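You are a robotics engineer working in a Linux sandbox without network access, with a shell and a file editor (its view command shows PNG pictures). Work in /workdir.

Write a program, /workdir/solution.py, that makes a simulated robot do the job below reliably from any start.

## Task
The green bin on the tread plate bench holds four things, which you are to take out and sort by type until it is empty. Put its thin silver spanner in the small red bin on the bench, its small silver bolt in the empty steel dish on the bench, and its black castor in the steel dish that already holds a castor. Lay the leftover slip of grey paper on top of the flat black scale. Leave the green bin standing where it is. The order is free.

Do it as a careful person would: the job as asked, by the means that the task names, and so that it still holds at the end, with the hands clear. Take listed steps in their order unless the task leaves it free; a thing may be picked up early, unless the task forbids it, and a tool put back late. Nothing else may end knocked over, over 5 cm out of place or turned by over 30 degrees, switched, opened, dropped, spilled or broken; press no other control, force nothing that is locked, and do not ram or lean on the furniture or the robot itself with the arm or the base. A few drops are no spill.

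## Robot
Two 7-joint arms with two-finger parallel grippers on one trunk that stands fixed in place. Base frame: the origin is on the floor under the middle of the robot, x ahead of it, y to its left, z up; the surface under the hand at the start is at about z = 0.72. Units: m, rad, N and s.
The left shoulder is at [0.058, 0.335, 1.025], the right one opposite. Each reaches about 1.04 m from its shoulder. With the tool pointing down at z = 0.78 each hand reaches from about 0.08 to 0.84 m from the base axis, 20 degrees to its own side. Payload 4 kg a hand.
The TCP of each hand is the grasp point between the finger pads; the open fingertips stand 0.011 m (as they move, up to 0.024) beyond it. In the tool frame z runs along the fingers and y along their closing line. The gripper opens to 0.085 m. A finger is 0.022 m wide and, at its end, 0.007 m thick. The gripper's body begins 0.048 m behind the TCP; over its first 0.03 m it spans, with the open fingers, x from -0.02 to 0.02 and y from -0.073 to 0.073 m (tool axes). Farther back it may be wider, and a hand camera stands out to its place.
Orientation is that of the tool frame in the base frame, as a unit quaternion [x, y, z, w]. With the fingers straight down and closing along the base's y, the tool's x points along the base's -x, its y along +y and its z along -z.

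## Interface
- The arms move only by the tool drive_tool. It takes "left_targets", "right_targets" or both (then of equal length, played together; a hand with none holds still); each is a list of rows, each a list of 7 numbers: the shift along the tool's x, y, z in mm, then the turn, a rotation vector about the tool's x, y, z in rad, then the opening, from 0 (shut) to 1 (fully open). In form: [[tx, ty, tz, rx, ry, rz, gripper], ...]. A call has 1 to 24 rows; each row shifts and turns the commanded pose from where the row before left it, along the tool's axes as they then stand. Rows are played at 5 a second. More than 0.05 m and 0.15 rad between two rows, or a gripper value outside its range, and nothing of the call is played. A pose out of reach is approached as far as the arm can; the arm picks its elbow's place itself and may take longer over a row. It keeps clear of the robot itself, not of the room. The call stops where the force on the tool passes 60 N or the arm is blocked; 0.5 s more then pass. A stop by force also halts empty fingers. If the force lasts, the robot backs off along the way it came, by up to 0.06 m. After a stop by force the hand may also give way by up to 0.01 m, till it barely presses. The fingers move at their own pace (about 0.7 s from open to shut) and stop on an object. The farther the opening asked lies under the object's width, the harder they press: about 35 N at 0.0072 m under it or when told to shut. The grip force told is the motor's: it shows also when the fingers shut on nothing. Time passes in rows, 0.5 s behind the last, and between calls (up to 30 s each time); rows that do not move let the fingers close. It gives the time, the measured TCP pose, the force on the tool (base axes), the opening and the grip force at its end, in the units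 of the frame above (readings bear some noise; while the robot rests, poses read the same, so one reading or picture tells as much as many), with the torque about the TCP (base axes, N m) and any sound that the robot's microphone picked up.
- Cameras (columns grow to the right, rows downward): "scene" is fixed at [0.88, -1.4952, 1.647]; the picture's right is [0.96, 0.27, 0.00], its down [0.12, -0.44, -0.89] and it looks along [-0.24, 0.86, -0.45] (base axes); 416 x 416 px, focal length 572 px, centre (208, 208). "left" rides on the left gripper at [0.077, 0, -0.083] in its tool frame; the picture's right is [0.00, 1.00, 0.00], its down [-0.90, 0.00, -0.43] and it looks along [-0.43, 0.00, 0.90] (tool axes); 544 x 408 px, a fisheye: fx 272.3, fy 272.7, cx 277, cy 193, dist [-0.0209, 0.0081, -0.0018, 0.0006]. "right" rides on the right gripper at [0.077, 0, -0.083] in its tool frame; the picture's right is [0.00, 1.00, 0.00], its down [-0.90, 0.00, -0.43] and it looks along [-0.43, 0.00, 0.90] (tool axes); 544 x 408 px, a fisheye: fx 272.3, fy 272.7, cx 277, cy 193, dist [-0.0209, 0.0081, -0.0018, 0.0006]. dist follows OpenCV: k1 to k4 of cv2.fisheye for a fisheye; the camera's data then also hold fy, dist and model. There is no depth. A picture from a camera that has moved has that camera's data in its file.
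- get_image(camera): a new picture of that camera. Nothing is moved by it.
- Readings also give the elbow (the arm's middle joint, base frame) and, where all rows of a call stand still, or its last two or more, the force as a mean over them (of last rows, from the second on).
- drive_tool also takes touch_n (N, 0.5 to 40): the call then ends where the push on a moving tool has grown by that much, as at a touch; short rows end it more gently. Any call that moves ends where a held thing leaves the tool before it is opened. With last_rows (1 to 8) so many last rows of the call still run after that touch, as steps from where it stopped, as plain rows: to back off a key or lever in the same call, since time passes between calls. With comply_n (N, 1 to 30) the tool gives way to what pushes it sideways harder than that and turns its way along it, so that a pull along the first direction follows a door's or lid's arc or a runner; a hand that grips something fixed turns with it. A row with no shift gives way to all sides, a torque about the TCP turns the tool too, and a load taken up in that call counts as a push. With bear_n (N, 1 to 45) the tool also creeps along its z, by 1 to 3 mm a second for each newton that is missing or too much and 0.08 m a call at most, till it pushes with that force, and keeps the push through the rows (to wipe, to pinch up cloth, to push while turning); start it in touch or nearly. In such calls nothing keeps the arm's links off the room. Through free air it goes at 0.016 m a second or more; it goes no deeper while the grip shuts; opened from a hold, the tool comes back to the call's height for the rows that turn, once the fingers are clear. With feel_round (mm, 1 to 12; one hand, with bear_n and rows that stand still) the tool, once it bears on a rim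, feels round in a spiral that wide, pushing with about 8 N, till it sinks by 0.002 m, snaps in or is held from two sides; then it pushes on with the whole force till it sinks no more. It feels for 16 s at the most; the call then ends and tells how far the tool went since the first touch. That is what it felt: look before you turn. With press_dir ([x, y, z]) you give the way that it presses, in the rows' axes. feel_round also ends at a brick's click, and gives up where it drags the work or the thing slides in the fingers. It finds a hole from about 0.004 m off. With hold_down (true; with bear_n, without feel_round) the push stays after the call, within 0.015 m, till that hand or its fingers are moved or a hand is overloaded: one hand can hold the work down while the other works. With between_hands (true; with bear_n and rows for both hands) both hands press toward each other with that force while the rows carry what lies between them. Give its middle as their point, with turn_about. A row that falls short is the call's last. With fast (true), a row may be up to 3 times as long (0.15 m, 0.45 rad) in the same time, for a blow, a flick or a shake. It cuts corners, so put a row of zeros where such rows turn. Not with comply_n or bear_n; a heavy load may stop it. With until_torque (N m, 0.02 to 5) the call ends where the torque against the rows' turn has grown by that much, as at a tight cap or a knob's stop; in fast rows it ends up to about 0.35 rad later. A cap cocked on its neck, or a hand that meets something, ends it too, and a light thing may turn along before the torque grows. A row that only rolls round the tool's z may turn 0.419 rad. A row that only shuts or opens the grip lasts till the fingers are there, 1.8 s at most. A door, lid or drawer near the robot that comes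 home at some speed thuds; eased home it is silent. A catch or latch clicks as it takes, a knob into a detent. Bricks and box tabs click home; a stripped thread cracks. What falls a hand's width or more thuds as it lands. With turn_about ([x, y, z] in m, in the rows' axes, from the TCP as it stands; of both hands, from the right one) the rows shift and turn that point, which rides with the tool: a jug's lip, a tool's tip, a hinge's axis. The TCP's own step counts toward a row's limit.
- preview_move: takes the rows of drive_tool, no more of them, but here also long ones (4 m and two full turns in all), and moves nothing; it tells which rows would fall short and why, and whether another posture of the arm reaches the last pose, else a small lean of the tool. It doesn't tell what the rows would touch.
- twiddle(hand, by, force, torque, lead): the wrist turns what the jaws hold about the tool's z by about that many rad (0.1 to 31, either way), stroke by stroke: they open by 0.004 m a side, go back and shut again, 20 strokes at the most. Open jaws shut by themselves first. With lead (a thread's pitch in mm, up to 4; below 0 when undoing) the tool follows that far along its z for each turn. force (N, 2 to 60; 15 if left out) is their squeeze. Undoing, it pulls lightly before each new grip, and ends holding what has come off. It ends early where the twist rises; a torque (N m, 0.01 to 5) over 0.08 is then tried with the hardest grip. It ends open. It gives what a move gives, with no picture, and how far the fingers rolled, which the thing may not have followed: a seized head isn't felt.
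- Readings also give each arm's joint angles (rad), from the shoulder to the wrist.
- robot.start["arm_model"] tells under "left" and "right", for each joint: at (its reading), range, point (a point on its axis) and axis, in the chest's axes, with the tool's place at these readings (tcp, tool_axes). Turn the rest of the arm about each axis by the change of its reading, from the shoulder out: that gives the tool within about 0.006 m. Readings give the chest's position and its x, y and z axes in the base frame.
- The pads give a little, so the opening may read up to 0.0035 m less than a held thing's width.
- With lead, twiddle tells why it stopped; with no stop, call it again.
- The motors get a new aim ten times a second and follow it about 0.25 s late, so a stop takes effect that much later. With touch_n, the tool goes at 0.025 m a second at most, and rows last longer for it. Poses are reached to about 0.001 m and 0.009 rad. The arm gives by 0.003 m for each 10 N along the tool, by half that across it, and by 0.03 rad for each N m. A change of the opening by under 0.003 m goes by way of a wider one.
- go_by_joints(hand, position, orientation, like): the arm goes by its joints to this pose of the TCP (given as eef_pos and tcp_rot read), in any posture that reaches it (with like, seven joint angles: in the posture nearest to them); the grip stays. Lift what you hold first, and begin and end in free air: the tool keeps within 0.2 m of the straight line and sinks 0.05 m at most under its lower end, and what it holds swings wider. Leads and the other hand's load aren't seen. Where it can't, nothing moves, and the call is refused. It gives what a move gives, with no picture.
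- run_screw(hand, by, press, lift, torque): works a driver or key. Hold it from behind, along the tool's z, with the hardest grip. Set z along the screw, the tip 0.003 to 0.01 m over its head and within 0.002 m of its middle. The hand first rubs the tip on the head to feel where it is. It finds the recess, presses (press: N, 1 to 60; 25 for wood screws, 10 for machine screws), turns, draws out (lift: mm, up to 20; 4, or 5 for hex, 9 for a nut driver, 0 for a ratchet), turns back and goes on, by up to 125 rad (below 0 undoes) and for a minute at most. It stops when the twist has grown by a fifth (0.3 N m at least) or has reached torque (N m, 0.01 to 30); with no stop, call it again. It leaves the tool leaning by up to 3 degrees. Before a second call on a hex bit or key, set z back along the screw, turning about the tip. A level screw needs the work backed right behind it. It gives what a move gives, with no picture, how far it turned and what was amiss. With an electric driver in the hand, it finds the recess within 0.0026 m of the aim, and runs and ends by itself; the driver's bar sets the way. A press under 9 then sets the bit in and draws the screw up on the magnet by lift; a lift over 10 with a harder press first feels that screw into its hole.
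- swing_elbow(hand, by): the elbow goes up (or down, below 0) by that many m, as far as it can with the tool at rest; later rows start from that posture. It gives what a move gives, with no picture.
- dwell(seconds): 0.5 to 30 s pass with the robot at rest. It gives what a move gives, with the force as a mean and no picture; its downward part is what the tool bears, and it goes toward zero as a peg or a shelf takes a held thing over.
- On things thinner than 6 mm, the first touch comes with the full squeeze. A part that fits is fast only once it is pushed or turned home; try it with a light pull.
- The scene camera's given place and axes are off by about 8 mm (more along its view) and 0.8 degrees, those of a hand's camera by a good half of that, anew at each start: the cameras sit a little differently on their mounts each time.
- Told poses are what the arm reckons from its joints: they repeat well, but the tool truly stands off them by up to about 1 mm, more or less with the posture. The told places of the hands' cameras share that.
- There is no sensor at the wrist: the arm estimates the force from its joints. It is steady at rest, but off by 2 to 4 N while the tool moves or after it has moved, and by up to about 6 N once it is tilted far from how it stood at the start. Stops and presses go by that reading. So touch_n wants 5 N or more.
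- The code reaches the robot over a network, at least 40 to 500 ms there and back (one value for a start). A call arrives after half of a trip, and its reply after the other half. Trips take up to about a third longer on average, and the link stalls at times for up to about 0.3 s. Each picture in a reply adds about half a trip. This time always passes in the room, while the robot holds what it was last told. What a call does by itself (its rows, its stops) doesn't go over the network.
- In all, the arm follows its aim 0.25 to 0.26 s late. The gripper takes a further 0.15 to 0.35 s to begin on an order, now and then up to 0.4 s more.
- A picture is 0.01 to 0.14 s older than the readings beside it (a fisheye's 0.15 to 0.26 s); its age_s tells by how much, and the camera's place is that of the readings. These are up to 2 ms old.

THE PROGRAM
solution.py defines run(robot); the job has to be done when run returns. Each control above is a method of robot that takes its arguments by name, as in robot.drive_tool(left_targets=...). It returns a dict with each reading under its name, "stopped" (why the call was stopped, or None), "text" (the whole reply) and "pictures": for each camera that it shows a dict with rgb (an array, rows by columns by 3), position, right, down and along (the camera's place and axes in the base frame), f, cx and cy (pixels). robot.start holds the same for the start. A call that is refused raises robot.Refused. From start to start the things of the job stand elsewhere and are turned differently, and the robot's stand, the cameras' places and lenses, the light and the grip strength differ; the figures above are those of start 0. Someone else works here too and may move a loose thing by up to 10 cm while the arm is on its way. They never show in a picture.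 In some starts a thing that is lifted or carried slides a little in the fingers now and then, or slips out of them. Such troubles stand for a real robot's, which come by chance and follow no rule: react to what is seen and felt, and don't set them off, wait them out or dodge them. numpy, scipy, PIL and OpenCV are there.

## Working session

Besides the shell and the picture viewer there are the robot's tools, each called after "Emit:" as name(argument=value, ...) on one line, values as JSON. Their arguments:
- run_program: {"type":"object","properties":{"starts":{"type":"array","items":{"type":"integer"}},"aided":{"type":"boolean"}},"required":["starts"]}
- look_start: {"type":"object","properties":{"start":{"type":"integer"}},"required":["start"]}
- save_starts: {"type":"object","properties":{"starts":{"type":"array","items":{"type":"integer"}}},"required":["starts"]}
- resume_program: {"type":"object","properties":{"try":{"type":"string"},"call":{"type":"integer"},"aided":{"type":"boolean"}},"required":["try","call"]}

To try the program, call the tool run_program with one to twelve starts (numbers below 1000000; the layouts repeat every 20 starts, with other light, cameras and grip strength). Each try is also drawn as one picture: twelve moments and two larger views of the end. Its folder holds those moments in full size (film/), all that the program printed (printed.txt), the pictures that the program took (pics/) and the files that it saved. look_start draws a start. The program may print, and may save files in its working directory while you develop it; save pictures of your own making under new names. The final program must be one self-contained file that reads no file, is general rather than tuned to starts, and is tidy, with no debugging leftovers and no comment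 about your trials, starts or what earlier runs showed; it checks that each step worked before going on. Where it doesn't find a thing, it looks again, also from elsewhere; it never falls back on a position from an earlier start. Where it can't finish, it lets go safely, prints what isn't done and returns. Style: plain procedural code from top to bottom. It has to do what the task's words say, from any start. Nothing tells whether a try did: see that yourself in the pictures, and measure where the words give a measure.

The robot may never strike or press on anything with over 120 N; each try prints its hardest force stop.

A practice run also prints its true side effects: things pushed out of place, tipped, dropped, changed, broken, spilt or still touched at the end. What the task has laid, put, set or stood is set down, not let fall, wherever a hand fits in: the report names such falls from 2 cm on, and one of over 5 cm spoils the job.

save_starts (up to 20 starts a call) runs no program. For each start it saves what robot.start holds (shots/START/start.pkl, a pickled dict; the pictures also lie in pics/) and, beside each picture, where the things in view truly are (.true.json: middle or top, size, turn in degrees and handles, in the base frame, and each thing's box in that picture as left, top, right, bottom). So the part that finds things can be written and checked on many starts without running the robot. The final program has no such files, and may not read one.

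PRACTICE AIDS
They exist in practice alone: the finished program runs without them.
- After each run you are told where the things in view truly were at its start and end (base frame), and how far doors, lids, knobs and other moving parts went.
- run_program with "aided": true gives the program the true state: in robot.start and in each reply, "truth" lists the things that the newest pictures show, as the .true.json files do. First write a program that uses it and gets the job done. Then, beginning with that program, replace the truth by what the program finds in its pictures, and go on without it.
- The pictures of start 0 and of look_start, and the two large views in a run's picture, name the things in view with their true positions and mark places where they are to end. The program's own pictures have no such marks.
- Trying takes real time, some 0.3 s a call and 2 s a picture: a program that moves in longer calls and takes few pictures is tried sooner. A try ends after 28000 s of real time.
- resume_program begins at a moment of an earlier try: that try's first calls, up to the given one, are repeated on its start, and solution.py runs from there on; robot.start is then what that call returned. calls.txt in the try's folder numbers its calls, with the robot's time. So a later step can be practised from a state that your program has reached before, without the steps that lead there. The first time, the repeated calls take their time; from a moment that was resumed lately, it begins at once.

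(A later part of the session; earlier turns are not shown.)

```bash
cd /workdir; cat src/a_head.py src/b_shapes.py src/c_camera.py
```

```text
"""Empty the green bin: castor to the other castor, paper to the scale, spanner to the red bin,
bolt to the empty dish.

The hand cameras are first calibrated on the tread plate. Everything is then found by fitting its
shape to pictures taken from several sides. Each thing is picked, carried, set down by touch and
looked for again where it belongs; what is missed, moved or dropped is found anew and retried.
Lengths are in metres and angles in radians, in the base frame unless said otherwise.
"""
from itertools import product

import cv2
import numpy as np
from scipy.optimize import least_squares, minimize
from scipy.spatial.transform import Rotation

BENCH = 0.72
WALL = 0.004
# Half width, half length, height, where the side walls begin to slope, height of the front.
BIN_SIZE = {"green bin": (0.1, 0.15, 0.14, -0.085, 0.063), "red bin": (0.065, 0.1, 0.1, -0.04, 0.045)}
DISH_RADIUS, DISH_HEIGHT, DISH_FLOOR, DISH_FLOOR_RADIUS = 0.075, 0.042, 0.014, 0.06
SCALE_HEIGHT = 0.018
AXLE, WHEEL_TRAIL = 0.041, 0.014
CASTOR_OFFSET = 0.029  # from the middle of a dish that two castors share

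TARGET = {"castor": "castor dish", "paper": "scale", "spanner": "red bin", "bolt": "empty dish"}
FIXTURES = ("green bin", *TARGET.values())
ATTEMPTS = 12
LEAST_QUALITY = 0.25  # of a fit that counts as a sighting
SURE_QUALITY = {"castor": 0.36, "paper": 0.45, "spanner": 0.45, "bolt": 0.45}
HELD_GAP = {"castor": (0.012, 0.08), "paper": (0.0006, 0.003), "spanner": (0.003, 0.018), "bolt": (0.0045, 0.024)}
RELEASE = {"castor": 0.011, "paper": 0.032, "spanner": 0.006, "bolt": 0.014}  # how far the fingers open to let go

SIDE = {"left": 1, "right": -1}
SHOULDER = {hand: np.array([0.058, 0.335 * side, 1.025]) for hand, side in SIDE.items()}
ARM_REACH, HAND_LENGTH = 0.728, 0.3015  # shoulder to wrist, wrist to TCP
WRIST_RANGE = 2.5
WIDE_OPEN = 0.085
CLEAR_HEIGHT = BENCH + 0.2  # a TCP this high takes the empty hand over everything
UP = np.array([0.0, 0.0, 1.0])

STATE = {}  # the robot and its latest reading
MOUNT = {}  # for each hand, its camera's true shift and turn on the mount
BALANCE = {}  # for each hand, the gain that its camera needs and its colour cast
OPENING = {}  # for each hand, the opening asked of it
HELD = {}  # for each hand that holds something, its grasp
FAINT = []  # places of faint sightings that have come to nothing so far
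WORLD = {}  # poses of the bins, the dishes, the scale and the other castor


# ---------------------------------------------------------------- shapes
# A shape is a list of convex parts, each given by its corner points. A pose is
# (x, y, z, yaw, pitch, swivel), with z at the thing's underside.

def wrap(angle):
    return (angle + np.pi) % (2 * np.pi) - np.pi


def turn(vector):
    return Rotation.from_rotvec(vector).as_matrix()


def direction(angle):
    return np.array([np.cos(angle), np.sin(angle), 0.0])


def pose_axes(pose):
    cy, sy, cp, sp = np.cos(pose[3]), np.sin(pose[3]), np.cos(pose[4]), np.sin(pose[4])
    return np.array([[cy * cp, -sy, cy * sp], [sy * cp, cy, sy * sp], [-sp, 0, cp]])


def placed(points, pose):
    return pose[:3] + np.asarray(points) @ pose_axes(pose).T


def block(xs, ys, zs):
    return np.array([(x, y, z) for x in xs for y in ys for z in zs], float)


def ring(radius, z, x=0.0, y=0.0, count=16):
    return np.array([[x, y, z] + radius * direction(a) for a in np.arange(count) * 2 * np.pi / count])


def bin_shape(size):
    """A parts bin: the box up to its low front, which faces its own -y, the back and the sides."""
    wide, long, high, shoulder, front = size
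    sides = [np.vstack([block((x,), (-long, long), (0, front)), block((x - WALL, x + WALL), (shoulder, long), (high,))])
             for x in (-wide, wide)]
    return [block((-wide, wide), (-long, long), (0, front)), block((-wide, wide), (long,), (0, high)), *sides]


PLATE = block((-0.025, 0.025), (-0.025, 0.025), (0, 0.004))
WHEEL = np.vstack([ring(radius, 0)[:, [0, 2, 1]] + [WHEEL_TRAIL, side, AXLE]
                   for radius, side in ((0.0215, -0.0095), (0.0248, -0.004), (0.0248, 0.004), (0.0215, 0.0095))])
FORK = np.vstack([ring(0.018, 0.014, count=10), block((0.008, 0.02), (-0.012, 0.012), (AXLE,))])
SPANNER = [*(np.vstack([ring(radius, z, x) for z in (0.002, 0.007)]) for radius, x in ((0.0105, -0.075), (0.0135, 0.069))),
           np.vstack([block((-0.07,), (-0.005, 0.005), (0.003, 0.007)),
                      block((0.065,), (-0.0075, 0.0075), (0.003, 0.007))])]


def toppled(parts, degrees, middle):
    """Parts turned about x, y and z, and laid on the ground with their middle over the origin."""
    parts = [Rotation.from_euler("xyz", degrees, degrees=True).apply(part - middle) for part in parts]
    return [part - UP * np.vstack(parts)[:, 2].min() for part in parts]


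SHAPES = {
    "green bin": bin_shape(BIN_SIZE["green bin"]),
    "red bin": bin_shape(BIN_SIZE["red bin"]),
    "castor": [PLATE, FORK, WHEEL],
    "castor on its nose": toppled([PLATE, FORK, WHEEL], (0, 69, 0), (0.008, 0, 0.03)),
    "castor on its heel": toppled([PLATE, FORK, WHEEL], (0, -109, 0), (0.008, 0, 0.03)),
    "castor on its left": toppled([PLATE, FORK, WHEEL], (-103, 0, 90), (0.008, 0, 0.03)),
    "castor on its right": toppled([PLATE, FORK, WHEEL], (103, 0, 90), (0.008, 0, 0.03)),
    "spanner": SPANNER,
    "spanner on its edge": toppled(SPANNER, (90, 0, 0), (0, 0, 0.0045)),
    "bolt": [block((-0.008, 0.008), (-0.003, 0.003), (0.003, 0.006))],
    "paper": [block((-0.06, 0.06), (-0.0375, 0.0375), (0.0005,))],
}


def parts_at(name, pose):
    """The parts of a thing at a pose; a castor's plate swivels under its fork."""
    swivelled = np.array([*pose[:3], pose[3] + pose[5], 0])
    return [placed(part, swivelled if part is PLATE else pose) for part in SHAPES[name]]


def outline(corners, step=0.002):
    """Points along a closed polygon, each with the direction of its edge."""
    points, angles = [], []
    for a, b in zip(corners, np.roll(corners, -1, 0)):
        count = max(1, round(np.linalg.norm(b - a) / step))
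        points += [a + (b - a) * (k + 0.5) / count for k in range(count)]
        angles += [np.arctan2(b[1] - a[1], b[0] - a[0])] * count
    return np.column_stack([points, angles])


def rectangle(half_x, half_y, z, y=0.0):
    return block((-half_x, half_x), (y - half_y, y + half_y), (z,))[[0, 1, 3, 2]]


OUTLINES = {
    "dish": outline(ring(DISH_RADIUS - 0.001, DISH_HEIGHT, count=96), 0.005),
    "scale": np.vstack([outline(rectangle(0.084, 0.108, SCALE_HEIGHT), 0.006),
                        outline(rectangle(0.0305, 0.0125, SCALE_HEIGHT, y=-0.0855), 0.0015)]),
}


def bin_walls(name):
    wide, long, high, shoulder, front = BIN_SIZE[name]
    edge = outline(rectangle(wide - WALL / 2, long - WALL / 2, 0), 0.005)[:, :2]
    tops = np.interp(edge[:, 1], (-long, shoulder), (front, high))
    return np.vstack([np.column_stack([edge, tops * share]) for share in np.linspace(0.05, 1, 16)])


DISH_WALL = np.vstack([ring(DISH_FLOOR_RADIUS + 0.002 + 0.011 * k, DISH_FLOOR + (DISH_HEIGHT - DISH_FLOOR) * k,
                            count=90) for k in np.linspace(0.2, 1, 5)])
SOLIDS = {
    "green bin": bin_walls("green bin"),
    "red bin": bin_walls("red bin"),
    "castor dish": DISH_WALL,
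    "empty dish": DISH_WALL,
    "other castor": np.vstack([WHEEL, FORK, block((WHEEL_TRAIL,), (-0.015, 0.015), (AXLE,))]),
}


# ---------------------------------------------------------------- cameras

def fingertip(width):
    """How far the fingertips stand beyond the TCP at an opening; they move on an arc."""
    return np.sqrt(0.05715 ** 2 - (width / 2 - 0.005) ** 2) - 0.0321


def gripper_boxes(width):
    """The hand as boxes in the tool frame (low x, y, z, high x, y, z); the last is the gap between the fingers."""
    tip, inner = fingertip(width), width / 2
    knuckle = 0.0625 + 0.0105 * np.sqrt(width / WIDE_OPEN)
    wide = min(inner + 0.037, knuckle)
    return np.array([
        [-0.011, inner, tip - 0.040, 0.011, inner + 0.012, tip],
        [-0.011, -inner - 0.012, tip - 0.040, 0.011, -inner, tip],
        [-0.020, inner, tip - 0.065, 0.020, wide, tip - 0.040],
        [-0.020, -wide, tip - 0.065, 0.020, -inner, tip - 0.040],
        [-0.020, -knuckle, -0.095, 0.020, knuckle, tip - 0.065],
        [-0.038, -0.038, -0.150, 0.038, 0.038, -0.088],
        [-0.055, -0.020, -0.120, -0.037, 0.020, -0.075],
        [0.038, -0.022, -0.150, 0.100, 0.022, -0.078],
        [-0.050, -0.050, -0.300, 0.092, 0.050, -0.150],
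        [-0.011, -inner, tip - 0.065, 0.011, inner, tip]])


def camera_pose(view, mount=None):
    """Place and axes of a view's camera, corrected for how it sits on its mount."""
    mount = MOUNT[view["hand"]] if mount is None else mount
    axes = view["axes"]
    return view["position"] + axes @ mount[:3], axes @ Rotation.from_rotvec(mount[3:6]).as_matrix()


def project(view, points, mount=None):
    """Pixels (column, row) of points of the base frame."""
    origin, axes = camera_pose(view, mount)
    local = (np.asarray(points) - origin) @ axes
    radius = np.hypot(local[..., 0], local[..., 1]) + 1e-9
    angle = np.arctan2(radius, local[..., 2])
    bent = angle * np.polyval([*view["dist"][::-1], 1], angle ** 2)
    return local[..., :2] * (bent / radius)[..., None] * view["focal"] + view["centre"]


def on_plane(view, pixels, z, mount=None):
    """The points at height z that these pixels show."""
    origin, axes = camera_pose(view, mount)
    flat = (np.asarray(pixels) - view["centre"]) / view["focal"]
    bent = np.hypot(flat[..., 0], flat[..., 1])[..., None] + 1e-9
    angle = bent
    for _ in range(4):
        angle = bent / np.polyval([*view["dist"][::-1], 1], angle ** 2)
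    rays = np.concatenate([flat / bent * np.sin(angle), np.cos(angle)], -1) @ axes.T
    return origin + rays * (z - origin[2]) / rays[..., 2:]


def balance(picture):
    """The gain that makes a picture's highlights white, and the colour of its greys."""
    rgb = np.float32(picture["rgb"])
    greys = rgb[np.ptp(rgb, axis=2) < 0.35 * rgb.max(2)]
    return max(1, 230 / np.percentile(rgb.mean(2), 99.7)), np.median(greys / greys.mean(1, keepdims=True), axis=0)


def make_view(hand, picture, tcp, axes, width):
    """A picture with its camera data and a mask of the pixels that the hand leaves clear."""
    gain, cast = BALANCE[hand]
    rgb = np.minimum(np.float32(picture["rgb"]) * gain, 255)
    view = {"hand": hand, "rgb": rgb, "colours": cv2.split(blur(rgb / cast, 0.8)),
            "position": np.array(picture["position"]),
            "axes": np.array([picture["right"], picture["down"], picture["along"]]).T,
            "focal": np.array([picture["f"], picture["fy"]]),
            "centre": np.array([picture["cx"], picture["cy"]]), "dist": picture["dist"]}
    rows, columns = np.indices(view["rgb"].shape[:2])
    clear = np.uint8(np.hypot(columns - view["centre"][0], rows - view["centre"][1]) < 280)
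    for box in gripper_boxes(width)[:5]:
        corners = np.array(np.meshgrid(*box.reshape(2, 3).T)).reshape(3, -1).T
        cv2.fillConvexPoly(clear, cv2.convexHull(np.int32(project(view, tcp + corners @ axes.T))), 0)
    view["clear"] = np.float32(cv2.erode(clear, np.ones((15, 15), np.uint8)))
    return view


def grid(centre, half, cell):
    """A level square of map cells; rows run along x and columns along y."""
    steps = np.arange(-round(half / cell), round(half / cell) + 1) * cell
    return np.stack(np.meshgrid(centre[0] + steps, centre[1] + steps, indexing="ij"), -1)


def lift(xy, z):
    return np.concatenate([xy, np.broadcast_to(z, xy.shape[:-1])[..., None]], -1)


def sample(image, pixels):
    pixels = np.float32(pixels)
    return cv2.remap(image, pixels[..., 0], pixels[..., 1], cv2.INTER_LINEAR)


def blur(image, sigma):
    return cv2.GaussianBlur(image, (0, 0), sigma)


def rectify(view, image, xy, z):
    """An image of a view as it lies on the level plane at z, and where that plane is in sight."""
    pixels = project(view, lift(xy, z))
    return sample(image, pixels), sample(view["clear"], pixels) > 0.99


def pixel_grid(view):
    return np.dstack(np.indices(view["clear"].shape)[::-1])


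def tread_matches(views, xy, size, search):
    """Pairs of pixels of two views that show the same patch of the bench."""
    maps, matches = [], []
    for view in views:
        grey, seen = rectify(view, view["rgb"].mean(2), xy, BENCH)
        detail = blur(grey, 0.8) - blur(grey, 4)
        maps.append((detail / np.sqrt(blur(detail ** 2, 6) + 4), seen))
    cell, span = xy[1, 0, 0] - xy[0, 0, 0], size + search
    for i, j in zip(*np.triu_indices(len(views), 1)):
        spots, shifts = [], []
        for r in range(span, len(xy) - span, size):
            for c in range(span, len(xy) - span, size):
                patch = np.s_[r - size:r + size + 1, c - size:c + size + 1]
                window = np.s_[r - span:r + span + 1, c - span:c + span + 1]
                if not (maps[i][1][patch].all() and maps[j][1][window].all()):
                    continue
                fit = cv2.matchTemplate(maps[j][0][window], maps[i][0][patch], cv2.TM_CCOEFF_NORMED)
                a, b = np.unravel_index(fit.argmax(), fit.shape)
                if fit[a, b] > 0.55 and 0 < a < 2 * search and 0 < b < 2 * search:
                    fine = [(t[2] - t[0]) / (4 * t[1] - 2 * t[0] - 2 * t[2])
                            for t in (fit[a - 1:a + 2, b], fit[a, b - 1:b + 2])]
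                    spots.append(xy[r, c])
                    shifts.append((np.array([a, b]) - search + fine) * cell)
        if spots:
            matches.append((views[i], project(views[i], lift(np.array(spots), BENCH)),
                            views[j], project(views[j], lift(np.add(spots, shifts), BENCH))))
    return matches


def calibrate(hand, views, centre):
    """Find how a camera sits on its mount: its views of the bench have to agree."""
    xy = grid(centre, 0.24, 0.0015)

    def misfit(mount):
        gaps = [(on_plane(a, pa, BENCH, mount) - on_plane(b, pb, BENCH, mount))[:, :2].ravel()
                for a, pa, b, pb in matches]
        return np.concatenate([*gaps, mount[:3] * 0.08, mount[3:] * 0.05])

    for size, search, scale in ((24, 13, 0.002), (12, 4, 0.0006), (12, 2, 0.0003)):
        matches = tread_matches(views, xy, size, search)
        fit = least_squares(misfit, MOUNT[hand], loss="cauchy", f_scale=scale, x_scale=0.005)
        MOUNT[hand] = fit.x
    return np.sum(np.abs(fit.fun) < 0.0006) > max(300, len(fit.fun) / 2)
```

```bash
cd /workdir; cat src/d_match.py src/e_move.py
```

```text
# ---------------------------------------------------------------- matching

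def ramp(value, low, high):
    return np.float32(np.clip((value - low) / (high - low), 0, 1))


def green(view):
    r, g, b = view["colours"]
    return ramp((g - r) / (g + r + 12), 0.05, 0.15) * ramp(b / (g + 6), 1.4, 1.15)


def red(view):
    r, g, b = view["colours"]
    return ramp((r - g) / (r + g + 12), 0.12, 0.3) * ramp((g - b) / (r + 12), 0.3, 0.18)


def disc(size):
    return cv2.getStructuringElement(cv2.MORPH_ELLIPSE, (size, size))


def matt_grey(view):
    """The picture's grey without its small highlights."""
    return cv2.morphologyEx(blur(view["rgb"], 0.8).mean(2), cv2.MORPH_OPEN, disc(13))


def dark(view):
    return ramp(np.log(matt_grey(view) + 10), np.log(190), np.log(60))


def not_green(view, doubt=0):
    """What is not green; with some doubt (in grey levels), deep shadows do not count."""
    r, g, _ = view["colours"]
    return ramp((g - r + doubt) / (g + r + 12), 0.16, 0.07)


def dark_not_green(view):
    grey = matt_grey(view)
    floor = np.percentile(grey[green(view) > 0.5], 85) if np.any(green(view) > 0.5) else 90
    return cv2.morphologyEx(not_green(view), cv2.MORPH_CLOSE, disc(7)) * ramp(grey / floor, 1.4, 1.0)


def small_blobs(image):
    """An evidence image without its large blobs."""
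    _, labels, stats, _ = cv2.connectedComponentsWithStats(np.uint8(image > 0.5))
    large = np.hypot(stats[:, cv2.CC_STAT_WIDTH], stats[:, cv2.CC_STAT_HEIGHT]) > 75
    large[0] = False
    return image * (cv2.dilate(np.uint8(large[labels]), disc(9)) == 0)


def change(before, after, shadow):
    """Where a view differs from an earlier one from the same place, whatever their exposures.

    What has only darkened to the share shadow of its former brightness does not count.
    """
    pixels = project(before, on_plane(after, pixel_grid(after), BENCH + 0.015))
    old, new = sample(blur(before["rgb"], 1), pixels), blur(after["rgb"], 1)
    seen = (sample(before["clear"], pixels) > 0.99) & (after["clear"] > 0)
    scaled = np.minimum(old * np.median(new[seen] / (old[seen] + 1), axis=0), 250)
    lowest, highest = shadow * cv2.erode(scaled, disc(3)), cv2.dilate(np.where(old > 240, 255, scaled), disc(3))
    beyond = np.maximum(new - highest, lowest - new) / (np.minimum(scaled, new).clip(0, 110) + 40)
    return ramp(beyond.max(2), 0.08, 0.2) * seen


def draw(parts, origin, xy, z):
    """The silhouette of convex parts on a map at height z, as seen from origin."""
    mask = np.zeros(xy.shape[:2], np.uint8)
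    for part in parts:
        flat = origin[:2] + (part[:, :2] - origin[:2]) * (z - origin[2]) / (part[:, 2:] - origin[2])
        cells = (flat - xy[0, 0])[:, ::-1] / (xy[1, 0, 0] - xy[0, 0, 0])
        cv2.fillConvexPoly(mask, cv2.convexHull(np.int32(np.round(cells * 16))), 255, cv2.LINE_8, 4)
    return np.float32(mask) / 255


def contrast(image, seen, sigma):
    """An image less its local mean, where it is seen."""
    seen = np.float32(seen)
    return (image - blur(image * seen, sigma) / (blur(seen, sigma) + 1e-6)) * seen


def contrast_maps(views, evidence, xy, z, sigma):
    """For each view: the camera's place, the contrast of its evidence, and where that counts."""
    maps = []
    for view, image in zip(views, evidence):
        flat, seen = rectify(view, image, xy, z)
        maps.append((camera_pose(view)[0], contrast(flat, seen, sigma / (xy[1, 0, 0] - xy[0, 0, 0])), seen))
    return maps


def peaks(scores, xy, yaws, count, apart):
    """The best (x, y, yaw, score) in a stack of score maps, one map for each yaw."""
    best, found = scores.max(0), []
    for _ in range(count):
        r, c = np.unravel_index(best.argmax(), best.shape)
        found.append((*xy[r, c], yaws[scores[:, r, c].argmax()], best[r, c]))
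        best[np.linalg.norm(xy - xy[r, c], axis=-1) < apart] = -np.inf
    return found


def climb(score, pose, steps):
    """Raise a score by changing those entries of a pose whose step is not zero."""
    free = np.flatnonzero(steps)
    basis = np.diag(steps)[free]
    simplex = np.vstack([np.zeros(len(free)), np.eye(len(free))])
    fit = minimize(lambda v: -score(pose + v @ basis), simplex[0], method="Nelder-Mead",
                   options={"initial_simplex": simplex, "xatol": 0.04, "fatol": np.inf})
    return pose + fit.x @ basis, -fit.fun


def shape_scale(name):
    """Radius of a shape, its middle height, and the map cell and blur that suit it."""
    corners = np.vstack(SHAPES[name])
    radius = np.linalg.norm(corners[:, :2], axis=1).max()
    cell = np.clip(radius / 90, 0.0005, 0.002)
    return radius, corners[:, 2].max() / 2, cell, max(0.004, 7 * cell)


def search_shape(name, views, evidence, centre, half, level, count):
    """Rough poses at which a shape, standing at a level, fits the evidence best."""
    radius, middle, cell, sigma = shape_scale(name)
    xy, z = grid(centre, half, 2 * cell), level + middle
    total = sum(weight for _, weight, _ in contrast_maps(views, evidence, xy, z, 2 * sigma))
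    yaws, stamp = np.radians(np.arange(0, 360, 10)), grid((0, 0), radius + 0.004, 2 * cell)
    scores = np.array([cv2.filter2D(total, -1, draw(parts_at(name, np.array([0, 0, 0, yaw, 0, 0])),
                                                    np.array([0, 0, 10.0]), stamp, 0),
                                    borderType=cv2.BORDER_CONSTANT) for yaw in yaws])
    return [np.array([x, y, level, yaw, 0, 0]) for x, y, yaw, _ in peaks(scores, xy, yaws, count, radius / 2)]


def search_spanner(views, evidence, centre, half):
    """Rough poses of the spanner, which may lean on things: the lines in space on which the views agree."""
    cell, layer, margin = 0.004, 0.008, 22
    xy, heights = grid(centre, half, cell), BENCH + np.arange(0.008, 0.16, layer)
    votes = np.dstack([sum(weight for _, weight, _ in contrast_maps(views, evidence, xy, z, 0.012)) for z in heights])
    windows = np.lib.stride_tricks.sliding_window_view(np.pad(votes, margin), votes.shape)
    fits = []
    for yaw, pitch in product(np.radians(np.arange(0, 180, 6)), np.linspace(-0.9, 0.9, 13)):
        line = np.outer(np.linspace(-0.08, 0.08, 13), pose_axes([0, 0, 0, yaw, pitch])[:, 0])
        scores = sum(windows[tuple(step)] for step in np.int32(np.round(line / (cell, cell, layer))) + margin)
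        r, c, k = np.unravel_index(scores.argmax(), scores.shape)
        fits.append((scores[r, c, k], np.array([*xy[r, c], heights[k] - 0.005, yaw, pitch, 0])))
    return [pose for _, pose in sorted(fits, key=lambda fit: -fit[0])[:2]]


def fit_shape(name, views, evidence, guesses, raised=False):
    """The pose near one of the guesses whose silhouettes fit best, and how well (0 to 1)."""
    radius, middle, cell, sigma = shape_scale(name)
    for coarse in (2.5, 1):
        xy, z = grid(guesses[0], radius + middle + 0.045, cell * coarse), guesses[0][2] + middle
        maps = contrast_maps(views, evidence, xy, z, sigma * coarse)

        def score(pose):
            parts = parts_at(name, pose)
            return sum(np.vdot(draw(parts, origin, xy, z), weight) for origin, weight, _ in maps)

        step, swing = 4 * cell * coarse, 0.1 * coarse
        steps = [step, step, 2 * step * raised, swing, swing * (raised and "spanner" in name),
                 swing * (name == "castor")]
        pose, best = max((climb(score, guess, steps) for guess in guesses), key=lambda fit: fit[1])
        guesses = [pose]
    masks = [draw(parts_at(name, pose), origin, xy, z) for origin, _, _ in maps]
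    ideal = sum(np.vdot(mask, contrast(mask, seen, sigma / cell)) for mask, (_, _, seen) in zip(masks, maps))
    whole = np.vdot(masks[0], masks[0] - blur(masks[0], sigma / cell))
    return pose, best / max(ideal, 0.4 * whole, 1)


def turned(pose, count):
    """A pose, turned to so many directions."""
    angles = np.arange(count) * 2 * np.pi / count
    return [np.array([*pose[:3], pose[3] + angle, pose[4] * np.cos(angle), pose[5]]) for angle in angles]


def edge_field(views, xy, z):
    """Edge directions on a level plane (as doubled angles), averaged over the views."""
    total, count = 0, 0
    for view in views:
        rgb, seen = rectify(view, np.log(blur(view["rgb"], 0.7) + 20), xy, z)
        slope = cv2.Sobel(rgb, -1, 0, 1) / 8 + 1j * cv2.Sobel(rgb, -1, 1, 0) / 8
        field = -(slope ** 2).sum(2) / ((np.abs(slope) ** 2).sum(2) + 0.003)
        total = total + np.float32(np.dstack([field.real, field.imag]) * seen[..., None])
        count = count + np.float32(seen)
    return total / np.maximum(count, min(1.5, len(views)))[..., None]


def find_outlines(name, views, centre, half, count):
    """The poses (with their quality) at which the edges in the views follow an outline best."""
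    line, cell, turning = OUTLINES[name], 0.0015, name == "scale"
    xy = grid(centre, half + 0.12, cell)
    field = edge_field(views, xy, BENCH + line[0, 2])
    rough, fine = blur(field, 2), blur(field, 1.2)

    def edges(pose):
        angles = 2 * (line[:, 3] + pose[3])
        return placed(line[:, :3], pose)[:, :2], np.column_stack([np.cos(angles), np.sin(angles)])

    def score(pose):
        points, along = edges(pose)
        return np.mean(np.sum(sample(fine, (points - xy[0, 0])[None, :, ::-1] / cell)[0] * along, 1))

    yaws, scores = np.radians(np.arange(0, 360, 4 if turning else 360)), []
    reach = round(np.linalg.norm(line[:, :2], axis=1).max() / cell / 2) + 1
    for yaw in yaws:
        points, along = edges(np.array([0, 0, 0, yaw, 0, 0]))
        stamp = np.zeros((2 * reach + 1, 2 * reach + 1, 2), np.float32)
        np.add.at(stamp, tuple(np.int32(np.round(points / cell / 2) + reach).T), along)
        scores.append(sum(cv2.filter2D(rough[::2, ::2, k], -1, stamp[..., k], borderType=cv2.BORDER_CONSTANT)
                          for k in (0, 1)))
    scores = np.where(np.abs(xy[::2, ::2] - centre[:2]).max(-1) <= half, scores, -np.inf)
    return [climb(score, np.array([x, y, BENCH, yaw, 0, 0]), [cell, cell, 0, 0.02 * turning, 0, 0])
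            for x, y, yaw, _ in peaks(scores, xy[::2, ::2], yaws, count, 0.05)]


def brightness(views, points):
    """The median grey of some points over the views that see them."""
    greys = []
    for view in views:
        grey, seen = rectify(view, view["rgb"].mean(2), points[None, :, :2], points[0, 2])
        greys += list(grey[seen])
    return np.median(greys) if greys else np.nan


def display_glow(views, pose):
    """How many times brighter a scale's display is than the top around it."""
    display = block(np.linspace(-0.026, 0.026, 9), (-0.093, -0.078), (SCALE_HEIGHT,))
    around = outline(rectangle(0.037, 0.018, SCALE_HEIGHT, y=-0.0855), 0.005)[:, :3]
    sides = [brightness(views, placed(side, pose)) for side in np.array_split(around, 6)]
    return brightness(views, placed(display, pose)) / np.sort(sides)[-2]


# ---------------------------------------------------------------- moving
# A step that goes wrong raises RuntimeError; the attempt is then wound up and begun anew.

def tool_pose(hand):
    reading = STATE["reading"]
    return np.array(reading[hand + "_eef_pos"]), Rotation.from_quat(reading[hand + "_tcp_rot"]).as_matrix()


def finger_gap(hand):
    return STATE["reading"][hand + "_finger_gap"]


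def tool_axes(yaw, lean=(0, 0, 0)):
    """The fingers point down and close across the direction yaw; the whole is then leaned."""
    return turn(lean) @ turn(UP * yaw) @ np.diag([-1.0, 1.0, -1.0])


def yaw_and_lean(axes):
    pivot = np.cross(-UP, axes[:, 2])
    size = np.linalg.norm(pivot)
    lean = pivot / max(size, 1e-9) * np.arctan2(size, -axes[2, 2])
    closing = turn(-lean) @ axes[:, 1]
    return np.arctan2(-closing[0], closing[1]), lean


def bearing(hand, point):
    return np.arctan2(point[1] - SHOULDER[hand][1], point[0] - SHOULDER[hand][0])


def wrist_roll(hand, position, axes):
    """How far the last joint stands from the middle of its range in a pose."""
    return wrap(yaw_and_lean(axes)[0] - bearing(hand, position) - np.pi)


def in_reach(hand, position, axes):
    return np.linalg.norm(position - HAND_LENGTH * axes[:, 2] - SHOULDER[hand]) <= ARM_REACH


def reaching(hand, position, axes):
    """The axes, leaned outward as far as the arm needs to get to a position."""
    pivot = direction(bearing(hand, position) - np.pi / 2)
    for angle in np.arange(0, 0.7, 0.01):
        if in_reach(hand, position, turn(pivot * angle) @ axes):
            return turn(pivot * angle) @ axes
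    raise RuntimeError("a place is out of reach")


def row(hand, shift=(0, 0, 0), rotation=(0, 0, 0)):
    return [*(1000 * float(v) for v in shift), *map(float, rotation), float(OPENING[hand] / WIDE_OPEN)]


def rows_to(hand, position, axes, step):
    """Rows along a straight line; the wrist rolls the way round that keeps it in its range."""
    start, now = tool_pose(hand)
    yaw, lean = yaw_and_lean(now)
    by_joint = bearing(hand, start) + np.pi - SIDE[hand] * STATE["reading"][hand + "_joint angles"][6]
    first = np.array([by_joint + wrap(yaw - by_joint), *lean])
    last = np.array([bearing(hand, position) + np.pi + wrist_roll(hand, position, axes), *yaw_and_lean(axes)[1]])
    count = int(max(np.linalg.norm(position - start) / step, np.linalg.norm(last - first) / 0.12)) + 1
    rows = []
    for angles in np.linspace(first, last, count + 1)[1:]:
        then = tool_axes(angles[0], angles[1:])
        rows.append(row(hand, now.T @ (position - start) / count, Rotation.from_matrix(now.T @ then).as_rotvec()))
        now = then
    return rows


def drive(hand, rows, **options):
    """Play rows; returns why they were stopped, or an empty text."""
    for first in range(0, len(rows), 24):
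        STATE["reading"] = STATE["robot"].drive_tool(**{hand + "_targets": rows[first:first + 24]}, **options)
        if hand in HELD and finger_gap(hand) < HELD[hand]["empty"]:
            del HELD[hand]
            raise RuntimeError("it slipped out of the fingers")
        if STATE["reading"]["stopped"]:
            return STATE["reading"]["stopped"]
    return ""


def move(hand, position, axes, step=0.04, touch=None):
    """Move straight to a pose, or with touch (N) till something is met; returns what is left to go."""
    position = np.asarray(position, float)
    axes = reaching(hand, position, axes)
    for _ in range(2):
        rows = rows_to(hand, position, axes, step)
        stopped = drive(hand, rows, touch_n=touch) if touch else drive(hand, rows + [row(hand)])
        if "left the tool" not in stopped:
            break
    left = np.linalg.norm(position - tool_pose(hand)[0])
    if left > 0.01 and not touch:
        raise RuntimeError("the hand did not get where it was sent")
    return left


def rise(hand, height=CLEAR_HEIGHT, step=0.04):
    position, axes = tool_pose(hand)
    if position[2] < height - 0.003:
        move(hand, (*position[:2], height), axes, step)


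def travel(hand, position, axes, step=0.04):
    """Go to a pose above the things, rising clear of them first."""
    rise(hand, min(position[2], CLEAR_HEIGHT), step)
    move(hand, position, axes, step)


def set_opening(hand, width, rows=1, **options):
    steps = []
    for OPENING[hand] in np.linspace(OPENING[hand], width, rows + 1)[1:]:
        steps.append(row(hand))
    drive(hand, steps, **options)


def park(hand):
    """Take an empty hand to its own side, high up and with the arm in its ordinary posture."""
    rise(hand, BENCH + 0.28)
    position, axes = np.array([0.42, 0.44 * SIDE[hand], BENCH + 0.32]), tool_axes(np.pi)
    try:
        STATE["reading"] = STATE["robot"].go_by_joints(
            hand=hand, position=position.tolist(), orientation=Rotation.from_matrix(axes).as_quat().tolist(),
            like=[0, 0.3, -0.3, 1.5, 0, 1.4, 0])
    except STATE["robot"].Refused:
        move(hand, position, axes)


def look(hand):
    picture = STATE["robot"].get_image(camera=hand)["pictures"][hand]
    return make_view(hand, picture, *tool_pose(hand), finger_gap(hand))


def look_around(hand, spot, z):
    """Three views from above a spot; the camera circles it as the wrist rolls."""
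    rise(hand)
    OPENING[hand] = WIDE_OPEN
    position, views = np.array([spot[0], spot[1], z]), []
    for roll in (-1.5, 0, 1.5):
        travel(hand, position, tool_axes(bearing(hand, position) + np.pi + roll))
        views.append(look(hand))
    return views
```

```bash
cd /workdir; cat src/f_find.py src/g_grasp.py
```

```text
# ---------------------------------------------------------------- finding

def holds(name, point, margin=0.0):
    """Whether a point lies over a bin, a dish or the scale, by a margin."""
    x, y, _ = np.abs((point[:3] - WORLD[name][:3]) @ pose_axes(WORLD[name]))
    if "dish" in name:
        return np.hypot(x, y) < DISH_RADIUS - margin
    wide, long = BIN_SIZE[name][:2] if name in BIN_SIZE else (0.084, 0.108)
    return x < wide - margin and y < long - margin


def floor_of(name):
    return BENCH + (WALL if "bin" in name else DISH_FLOOR if "dish" in name else SCALE_HEIGHT)


def level_at(point):
    """The height of whatever a thing at this point would lie on."""
    return max([floor_of(name) for name in FIXTURES if name in WORLD and holds(name, point)], default=BENCH)


def has_castor(views, dish):
    """Whether the middle of a dish is much darker than the rest of its floor."""
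    middle = brightness(views, placed(ring(0.012, DISH_FLOOR + 0.01), dish))
    return middle < 0.6 * brightness(views, placed(ring(0.05, DISH_FLOOR), dish))


def find_fixture(name, views, centre, half):
    """Poses near a centre at which the views show a bin, a dish or the scale, each with a quality.

    A quality of 1 or more leaves no doubt; the best comes first.
    """
    if name in BIN_SIZE:
        evidence = [(green if name == "green bin" else red)(view) for view in views]
        guesses = search_shape(name, views, evidence, centre, half + 0.15, BENCH, 2)
        guesses += [WORLD[name]] if name in WORLD else []
        fits, least, sure = [fit_shape(name, views, evidence, turned(guess, 2)) for guess in guesses], 0.62, 0.7
    elif name == "scale":
        fits = [fit for fit in find_outlines(name, views, centre, half, 3) if display_glow(views, fit[0]) > 1.2]
        least, sure = 0.3, 0.44
    else:
        fits, least, sure = find_outlines("dish", views, centre, half, 2), 0.4, 0.5
    return sorted([(pose, quality / sure) for pose, quality in fits if quality > least], key=lambda fit: -fit[1])


def refind(name, views):
    """Bring a fixture's pose up to date; returns whether the views showed it."""
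    fits = find_fixture(name, views, WORLD[name], 0.11)
    if fits:
        if name == "castor dish" and "other castor" in WORLD:
            WORLD["other castor"][:2] += fits[0][0][:2] - WORLD[name][:2]
        WORLD[name] = fits[0][0]
    return bool(fits)


def survey():
    """Calibrate both cameras and find the fixtures, looking from more places while one is in doubt."""
    qualities, calibrated = dict.fromkeys(FIXTURES, 0), dict.fromkeys(SIDE, False)
    for x, y in ((0.55, 0.3), (0.66, 0.15), (0.48, 0.48), (0.68, 0.42), (0.45, 0.08)):
        for hand, side in SIDE.items():
            spot = np.array([x, y * side])
            views = look_around(hand, spot, BENCH + 0.28)
            if not calibrated[hand]:
                views += look_around(hand, spot + (0.05, 0), BENCH + 0.22)
                calibrated[hand] = calibrate(hand, views, spot)
            park(hand)
            for name in FIXTURES:
                for pose, quality in find_fixture(name, views, spot, 0.32):
                    wrong_dish = "dish" in name and has_castor(views, pose) != (name == "castor dish")
                    if quality > qualities[name] and not wrong_dish:
                        WORLD[name], qualities[name] = pose, quality
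        if min(qualities.values()) >= 1 and all(calibrated.values()):
            return


def silhouette(view, name):
    """The pixels of a view that show a bin."""
    z, xy = BENCH + BIN_SIZE[name][2], grid(WORLD[name], 0.5, 0.002)
    mask = draw(parts_at(name, WORLD[name]), camera_pose(view)[0], xy, z)
    return np.float32(sample(mask, (on_plane(view, pixel_grid(view), z)[..., 1::-1] - xy[0, 0, ::-1]) / 0.002) > 0.5)


def within_green_bin(view):
    return {**view, "clear": view["clear"] * cv2.erode(silhouette(view, "green bin"), disc(7))}


def fit_thing(shape, views, evidence, guess):
    """Fit a loose thing; unless it is plainly raised or tilted, it lies on what is under it."""
    pose, quality = fit_shape(shape, views, evidence, turned(guess, 8 if "castor" in shape else 2), raised=True)
    level = level_at(pose)
    flat = fit_shape(shape, views, evidence, [np.array([*pose[:2], level, pose[3], 0, pose[5]])])
    return (pose, quality) if pose[2] > level + 0.005 and quality > 1.15 * flat[1] else flat


def locate(name, views, evidence, centre, half, level):
    """Where and in which posture the evidence shows a loose thing best: its quality, shape and pose."""
    if name == "bolt":
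        evidence = [small_blobs(image) for image in evidence]
    lines = search_spanner(views, evidence, centre, half) if name == "spanner" else None
    best = (-1.0, None, None)
    for shape in [shape for shape in SHAPES if shape.startswith(name)]:
        for guess in lines or search_shape(shape, views, evidence, centre, half, level, 2 if shape == name else 1):
            pose, quality = fit_thing(shape, views, evidence, guess)
            best = max(best, (quality, shape, pose), key=lambda fit: fit[0])
        if shape == name and best[0] > 0.55:
            break
    return best


def bin_evidence(name, view):
    return dark_not_green(view) if "castor" in name else not_green(view, doubt=4)


def find_in_bin(hand, name, z):
    views = look_around(hand, WORLD["green bin"], z)
    refind("green bin", views)
    views = [within_green_bin(view) for view in views]
    evidence = [bin_evidence(name, view) for view in views]
    return locate(name, views, evidence, WORLD["green bin"], 0.2, floor_of("green bin"))


def novelty(name, before, after):
    """What has come into a view since an earlier one, leaving out the bins and what they uncover."""
    shadow, gaps = (0.8, 15) if name == "castor" else (1, 5)
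    image = cv2.morphologyEx(change(before, after, shadow), cv2.MORPH_CLOSE, disc(gaps))
    image *= not_green(after) * (1 - red(after))
    if "red bin" in WORLD:
        image *= 1 - cv2.dilate(red(before), disc(5)) * (1 - cv2.erode(silhouette(after, "red bin"), disc(5)))
    return image


def find_by_change(hand, name, spot, z, before):
    """Look again from above a spot and find a thing that was not in the earlier views."""
    after = look_around(hand, spot, z)
    for fixture in FIXTURES[1:]:
        if fixture in WORLD and np.linalg.norm(WORLD[fixture][:2] - spot) < 0.12:
            refind(fixture, after)
    evidence = [novelty(name, old, new) for old, new in zip(before, after)]
    return locate(name, after, evidence, spot, 0.15 if name == "bolt" else 0.26, BENCH + 0.01)


def has_arrived(name, pose):
    """Whether a thing lies well within its target, and is not propped up on it."""
    target = TARGET[name]
    lies = name == "castor" or pose[2] < floor_of(target) + 0.025
    return lies and holds(target, pose, 0.04 if name == "paper" else 0.01)


def find_thing(hand, name, references, near, attempt, delivered):
    """Look for a thing in the green bin and where references were taken, nearest places first.

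    Returns the quality, shape and pose of the best fit; the shape is None if nothing fits. Less is
    asked of a fit on the target when the thing has just been set down there, and a faint one that
    has twice come to nothing is passed over.
    """
    best = (LEAST_QUALITY, None, None)
    places = [(WORLD["green bin"][:2], BENCH + 0.21, None), *references]
    places.sort(key=lambda place: np.linalg.norm(place[0] - near[:2]))
    for spot, z, before in places + [(None, BENCH + (0.17, 0.27)[attempt % 2], None)]:
        found = find_by_change(hand, name, spot, z, before) if before else find_in_bin(hand, name, z)
        if found[0] > SURE_QUALITY[name] or delivered and found[0] > LEAST_QUALITY / 2 and has_arrived(name, found[2]):
            return found
        if sum(np.linalg.norm(found[2][:2] - old) < 0.02 for old in FAINT) < 2:
            best = max(best, found, key=lambda fit: fit[0])
    return best


def find_other_castor(views):
    evidence = [dark(view) for view in views]
    guess = search_shape("castor", views, evidence, WORLD["castor dish"], 0.07, floor_of("castor dish"), 1)[0]
    pose, quality = fit_shape("castor", views, evidence, turned(guess, 8))
    if quality < 0.2:
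        raise RuntimeError("the other castor is not seen clearly")
    return pose


# ---------------------------------------------------------------- picking and placing

def obstacles(near, without=None):
    """Points on the walls and the other castor around a place."""
    points = np.vstack([placed(SOLIDS[name], WORLD[name]) for name in SOLIDS if name in WORLD and name != without])
    return points[np.linalg.norm(points[:, :2] - near[:2], axis=1) < 0.2]


def clearance(points, position, axes, width):
    local, boxes = ((points - position) @ axes)[:, None], gripper_boxes(width)
    outside = np.maximum(boxes[:, :3] - local, local - boxes[:, 3:]).max(2)
    return outside.min(initial=1.0)


def grips(shape, failures):
    """Ways to take a thing: the fingertips' spot in its own frame, the tool's turn, the width, a cost.

    A castor is taken by its wheel; one that has fallen, or keeps escaping, is taken whole.
    """
    if shape == "castor" and failures % 3 < 2:
        return [((WHEEL_TRAIL, 0, AXLE - 0.018), 0, 0.036, 0),
                ((WHEEL_TRAIL, 0, AXLE - 0.008), np.pi / 2, 0.052, 0.006)]
    if "castor" in shape:
        return [((x, 0, 0), 0, 0.06, abs(x) / 20) for x in (0, 0.01, -0.01)] + [((0, 0, 0), np.pi / 2, 0.068, 0.006)]
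    if "spanner" in shape:
        return [((x, 0, 0), 0, 0.015, abs(x) / 15) for x in (0.004, 0.018, -0.012, 0.032, -0.028)]
    if shape == "bolt":
        return [((0, 0, 0), 0, 0.012, 0), ((0, 0, 0), np.pi / 2, 0.022, 0.003),
                ((0, 0, 0), 0.6, 0.02, 0.002), ((0, 0, 0), -0.6, 0.02, 0.002)]
    return [((x, y, 0), np.pi / 2, 0, abs(y) / 10) for x in (-0.03, 0.03) for y in (0, -0.016, 0.016)]


def grasp_options(hand, shape, pose, failed):
    """The grasps in reach, each with a cost; one that has failed costs more.

    The tool may lean about its closing line. It can also open wide and stand to one side of a flat
    thing, which the fingers then sweep along, or tilt sideways over a castor's wheel.
    """
    leans, options = (0, -0.17, 0.17, -0.35, 0.35, -0.52, 0.52), []
    sides = (0, -0.01, 0.01, -0.02, 0.02, -0.029, 0.029) if shape == "bolt" or "spanner" in shape else (0,)
    for spot, yaw, width, base_cost in grips(shape, len(failed)):
        low = spot[2] == 0
        tilts = (0,) if low else (0, -0.06, 0.06, -0.12, 0.12, -0.2, 0.2)
        for flip, lean, tilt, side, spare in product((0, np.pi), leans, tilts, sides, (0.018, 0.011)):
            square = pose_axes(pose) @ tool_axes(yaw + flip) @ turn((0, lean, 0))
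            axes, opening = square @ turn((tilt, 0, 0)), width + 2 * abs(side) + spare
            pad = np.array([-0.008 * np.sign(lean) * low, 0, fingertip(width)])
            position = placed(spot, pose) + side * axes[:, 1] - axes @ pad
            roll = abs(wrist_roll(hand, position, axes))
            if roll > WRIST_RANGE or opening > WIDE_OPEN or not in_reach(hand, position, axes):
                continue
            cost = base_cost + 0.008 * abs(lean) + 0.015 * abs(tilt) + 0.04 * abs(side) + 0.0002 * roll
            cost += 0.5 * (0.018 - spare) if shape != "paper" else float(spare < 0.018)
            cost += 0.001 * sum(np.linalg.norm(old["position"] - position) < 0.005
                                and np.vdot(old["axes"], axes) > 2.98 for old in failed)
            options.append((cost, {
                "shape": shape, "pose": pose, "position": position, "axes": axes, "width": width,
                "opening": opening, "low": low, "turn": square.T @ pose_axes(pose),
                "shift": pad - square.T @ pose_axes(pose) @ spot}))
    return sorted(options, key=lambda option: option[0])


def plan_grasp(hand, shape, pose, failed=(), without=None):
    """The grasp that keeps the hand clearest of the walls at the least cost, or None."""
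    points, best, best_score = obstacles(pose, without), None, -0.1
    for cost, grasp in grasp_options(hand, shape, pose, failed):
        if 0.009 - cost <= best_score:
            break
        sink = grasp["axes"][:, 2] * (fingertip(grasp["width"]) - fingertip(grasp["opening"]))
        room = clearance(points, grasp["position"] + sink, grasp["axes"], grasp["opening"])
        if room > 0.002 and min(room, 0.009) - cost > best_score:
            best, best_score = grasp, min(room, 0.009) - cost
    return best


def come_down(hand, position, axes, opening):
    """Bring the empty hand down to a pose from straight above it."""
    rise(hand)
    OPENING[hand] = opening
    move(hand, (*position[:2], max(CLEAR_HEIGHT, position[2] + 0.1)), axes)
    if move(hand, position, axes, step=0.02, touch=9) > 0.006:
        raise RuntimeError("the hand met something on its way down")


def touch_down(hand, depth):
    """Lower the hand gently by up to a depth; returns whether it met something."""
    position, axes = tool_pose(hand)
    move(hand, position - UP * depth, axes, step=0.004, touch=5)
    return bool(STATE["reading"]["stopped"])


def sweep(hand, width):
    """Narrow the fingers while their tips skim the floor, drawing the hand back as they lengthen."""
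    rows = [row(hand, (0, 0, -0.001))]
    for narrower in np.linspace(OPENING[hand], width, 12)[1:]:
        longer = fingertip(narrower) - fingertip(OPENING[hand])
        OPENING[hand] = narrower
        rows.append(row(hand, (0, 0, -longer)))
    drive(hand, rows)


def check_in_place(hand, grasp):
    """With the fingers round a thing in the green bin, see that it is still where it was found."""
    shape, expected = grasp["shape"], grasp["pose"]
    if shape not in ("castor", "paper", "spanner") or not holds("green bin", expected):
        return
    view = within_green_bin(look(hand))
    guesses = [np.array([*placed((x, 0, 0), expected), *expected[3:]]) for x in (0, -0.02, 0.02, -0.04, 0.04)]
    pose, quality = fit_shape(shape, [view], [bin_evidence(shape, view)], guesses)
    if quality < 0.3 or np.linalg.norm(pose[:2] - expected[:2]) > 0.008:
        raise RuntimeError("it is no longer where it was seen")


def shut(hand, grasp):
    """Shut the fingers and see by their gap that they have the thing."""
    set_opening(hand, 0)
    least, most = HELD_GAP[grasp["shape"].split()[0]]
    if not grasp["low"]:
        least, most = grasp["width"] - 0.014, grasp["width"] + 0.006
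    if not least < finger_gap(hand) < most:
        raise RuntimeError("the fingers did not close on it as they should")
    HELD[hand] = {**grasp, "empty": min(least, 0.002)}


def take(hand, grasp, check=True):
    """Bring the fingers down round a thing and shut them on it; for a low grasp they feel for the floor."""
    come_down(hand, grasp["position"] + UP * 0.006 * grasp["low"], grasp["axes"], grasp["opening"])
    sink = fingertip(grasp["width"]) - fingertip(grasp["opening"])
    on_floor = grasp["low"] and touch_down(hand, 0.016 + sink)
    if check:
        check_in_place(hand, grasp)
    if on_floor and sink > 0.002:
        sweep(hand, grasp["width"] + 0.006)
        touch_down(hand, 0.006)
    if on_floor:
        drive(hand, [row(hand)] * 2, bear_n=7)
        set_opening(hand, 0, rows=4, bear_n=7)
    shut(hand, grasp)


def nudge(hand, shape, pose):
    """Draw a thing away from the walls that keep the hand off it, under the shut fingertips."""
    points, options = obstacles(pose), []
    ways = [0.04 * direction(angle) for angle in np.arange(16) * np.pi / 8]
    way = max(ways, key=lambda way: np.linalg.norm((points - pose[:3] - way)[:, :2], axis=1).min(initial=1.0))
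    top = np.vstack(SHAPES[shape])[:, 2].max()
    along = (0, 0.03, -0.03, 0.058, -0.072) if "spanner" in shape else (WHEEL_TRAIL * (shape == "castor"),)
    for x, yaw, lean in product(along, np.arange(16) * np.pi / 8, (0, -0.2, 0.2, -0.35, 0.35, -0.5, 0.5)):
        axes = tool_axes(yaw) @ turn((0, lean, 0))
        position = placed((x, 0, top), pose) - axes @ [-0.009 * np.sign(lean), 0, fingertip(0)]
        if abs(wrist_roll(hand, position, axes)) < WRIST_RANGE and in_reach(hand, position, axes):
            room = min(clearance(points, position + share * way, axes, 0) for share in (0, 1))
            options.append((min(room, 0.005) - 0.004 * abs(lean) - 0.02 * abs(x), room, position, axes))
    _, room, position, axes = max(options, key=lambda option: option[0], default=(0, -1, None, None))
    if room < -0.002:
        raise RuntimeError("there is no room for the hand")
    come_down(hand, position + UP * 0.008, axes, 0)
    if touch_down(hand, 0.03):
        rows = [row(hand)] * 2 + rows_to(hand, tool_pose(hand)[0] + way, axes, 0.004)
        drive(hand, rows, bear_n=7, press_dir=(-axes[2]).tolist())
    rise(hand)


def carry_height(grasp):
    """The TCP height at which a held thing passes over the green bin's walls."""
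    lowest = np.vstack(parts_at(grasp["shape"], grasp["pose"]))[:, 2].min()
    sag = 0.06 if grasp["shape"] == "paper" else 0.015 if "castor" in grasp["shape"] else 0
    return max(CLEAR_HEIGHT, BENCH + BIN_SIZE["green bin"][2] + 0.025 + grasp["position"][2] - lowest + sag)


def plan_set_down(hand, grasp, goals, without=None):
    """The hand's pose that puts the held thing at the handiest of some (place, yaw) goals."""
    options = []
    for place, yaw in goals:
        axes = turn(UP * yaw) @ grasp["turn"].T
        for _ in range(3):
            axes = reaching(hand, place - axes @ grasp["shift"], axes)
        position = place - axes @ grasp["shift"]
        room = clearance(obstacles(place, without), position, axes, finger_gap(hand) + 0.01)
        roll = abs(wrist_roll(hand, position, axes))
        swing = abs(wrist_roll(hand, position, axes) - wrist_roll(hand, *tool_pose(hand)))
        cost = 0.02 * np.linalg.norm(yaw_and_lean(axes)[1]) + 0.0005 * swing + (roll > WRIST_RANGE)
        options.append((np.clip(room, 0, 0.008) - cost, position, axes))
    return max(options, key=lambda option: option[0])[1:]


def let_go(hand, by, rows=1):
    """Open the fingers by so much and lift the hand away."""
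    HELD.pop(hand, None)
    OPENING[hand] = finger_gap(hand)
    set_opening(hand, min(finger_gap(hand) + by, WIDE_OPEN), rows)
    rise(hand, tool_pose(hand)[0][2] + 0.04, step=0.015)
    rise(hand)


def set_down(hand, grasp, position, axes):
    """Lower a held thing from above its place till it touches, and release it there."""
    name = grasp["shape"].split()[0]
    if tool_pose(hand)[0][2] > position[2] + 0.11:
        move(hand, position + UP * 0.1, axes, step=0.025)
    goal = position + UP * (0.003 if name == "paper" else -0.008)
    for _ in range(2):
        left = move(hand, goal, axes, step=0.005, touch=5)
        if left < 0.015:
            break
    if left > 0.045:
        raise RuntimeError("it met something above its place")
    if name == "spanner" and left > 0.012:
        # The knuckles rest on a rim; they need some room to open.
        move(hand, tool_pose(hand)[0] + UP * 0.003, axes)
    let_go(hand, RELEASE[name], 4 if name == "paper" else 1)


def wind_up(hand):
    """After a failed step, leave the hand empty and above everything; a load goes back where it was."""
    try:
        if hand in HELD:
            grasp = HELD[hand]
            travel(hand, (*grasp["position"][:2], carry_height(grasp)), grasp["axes"], step=0.025)
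            set_down(hand, grasp, grasp["position"], grasp["axes"])
            return
    except RuntimeError:
        if hand in HELD:
            touch_down(hand, tool_pose(hand)[0][2] - BENCH - 0.01)
    let_go(hand, 0.012)
```

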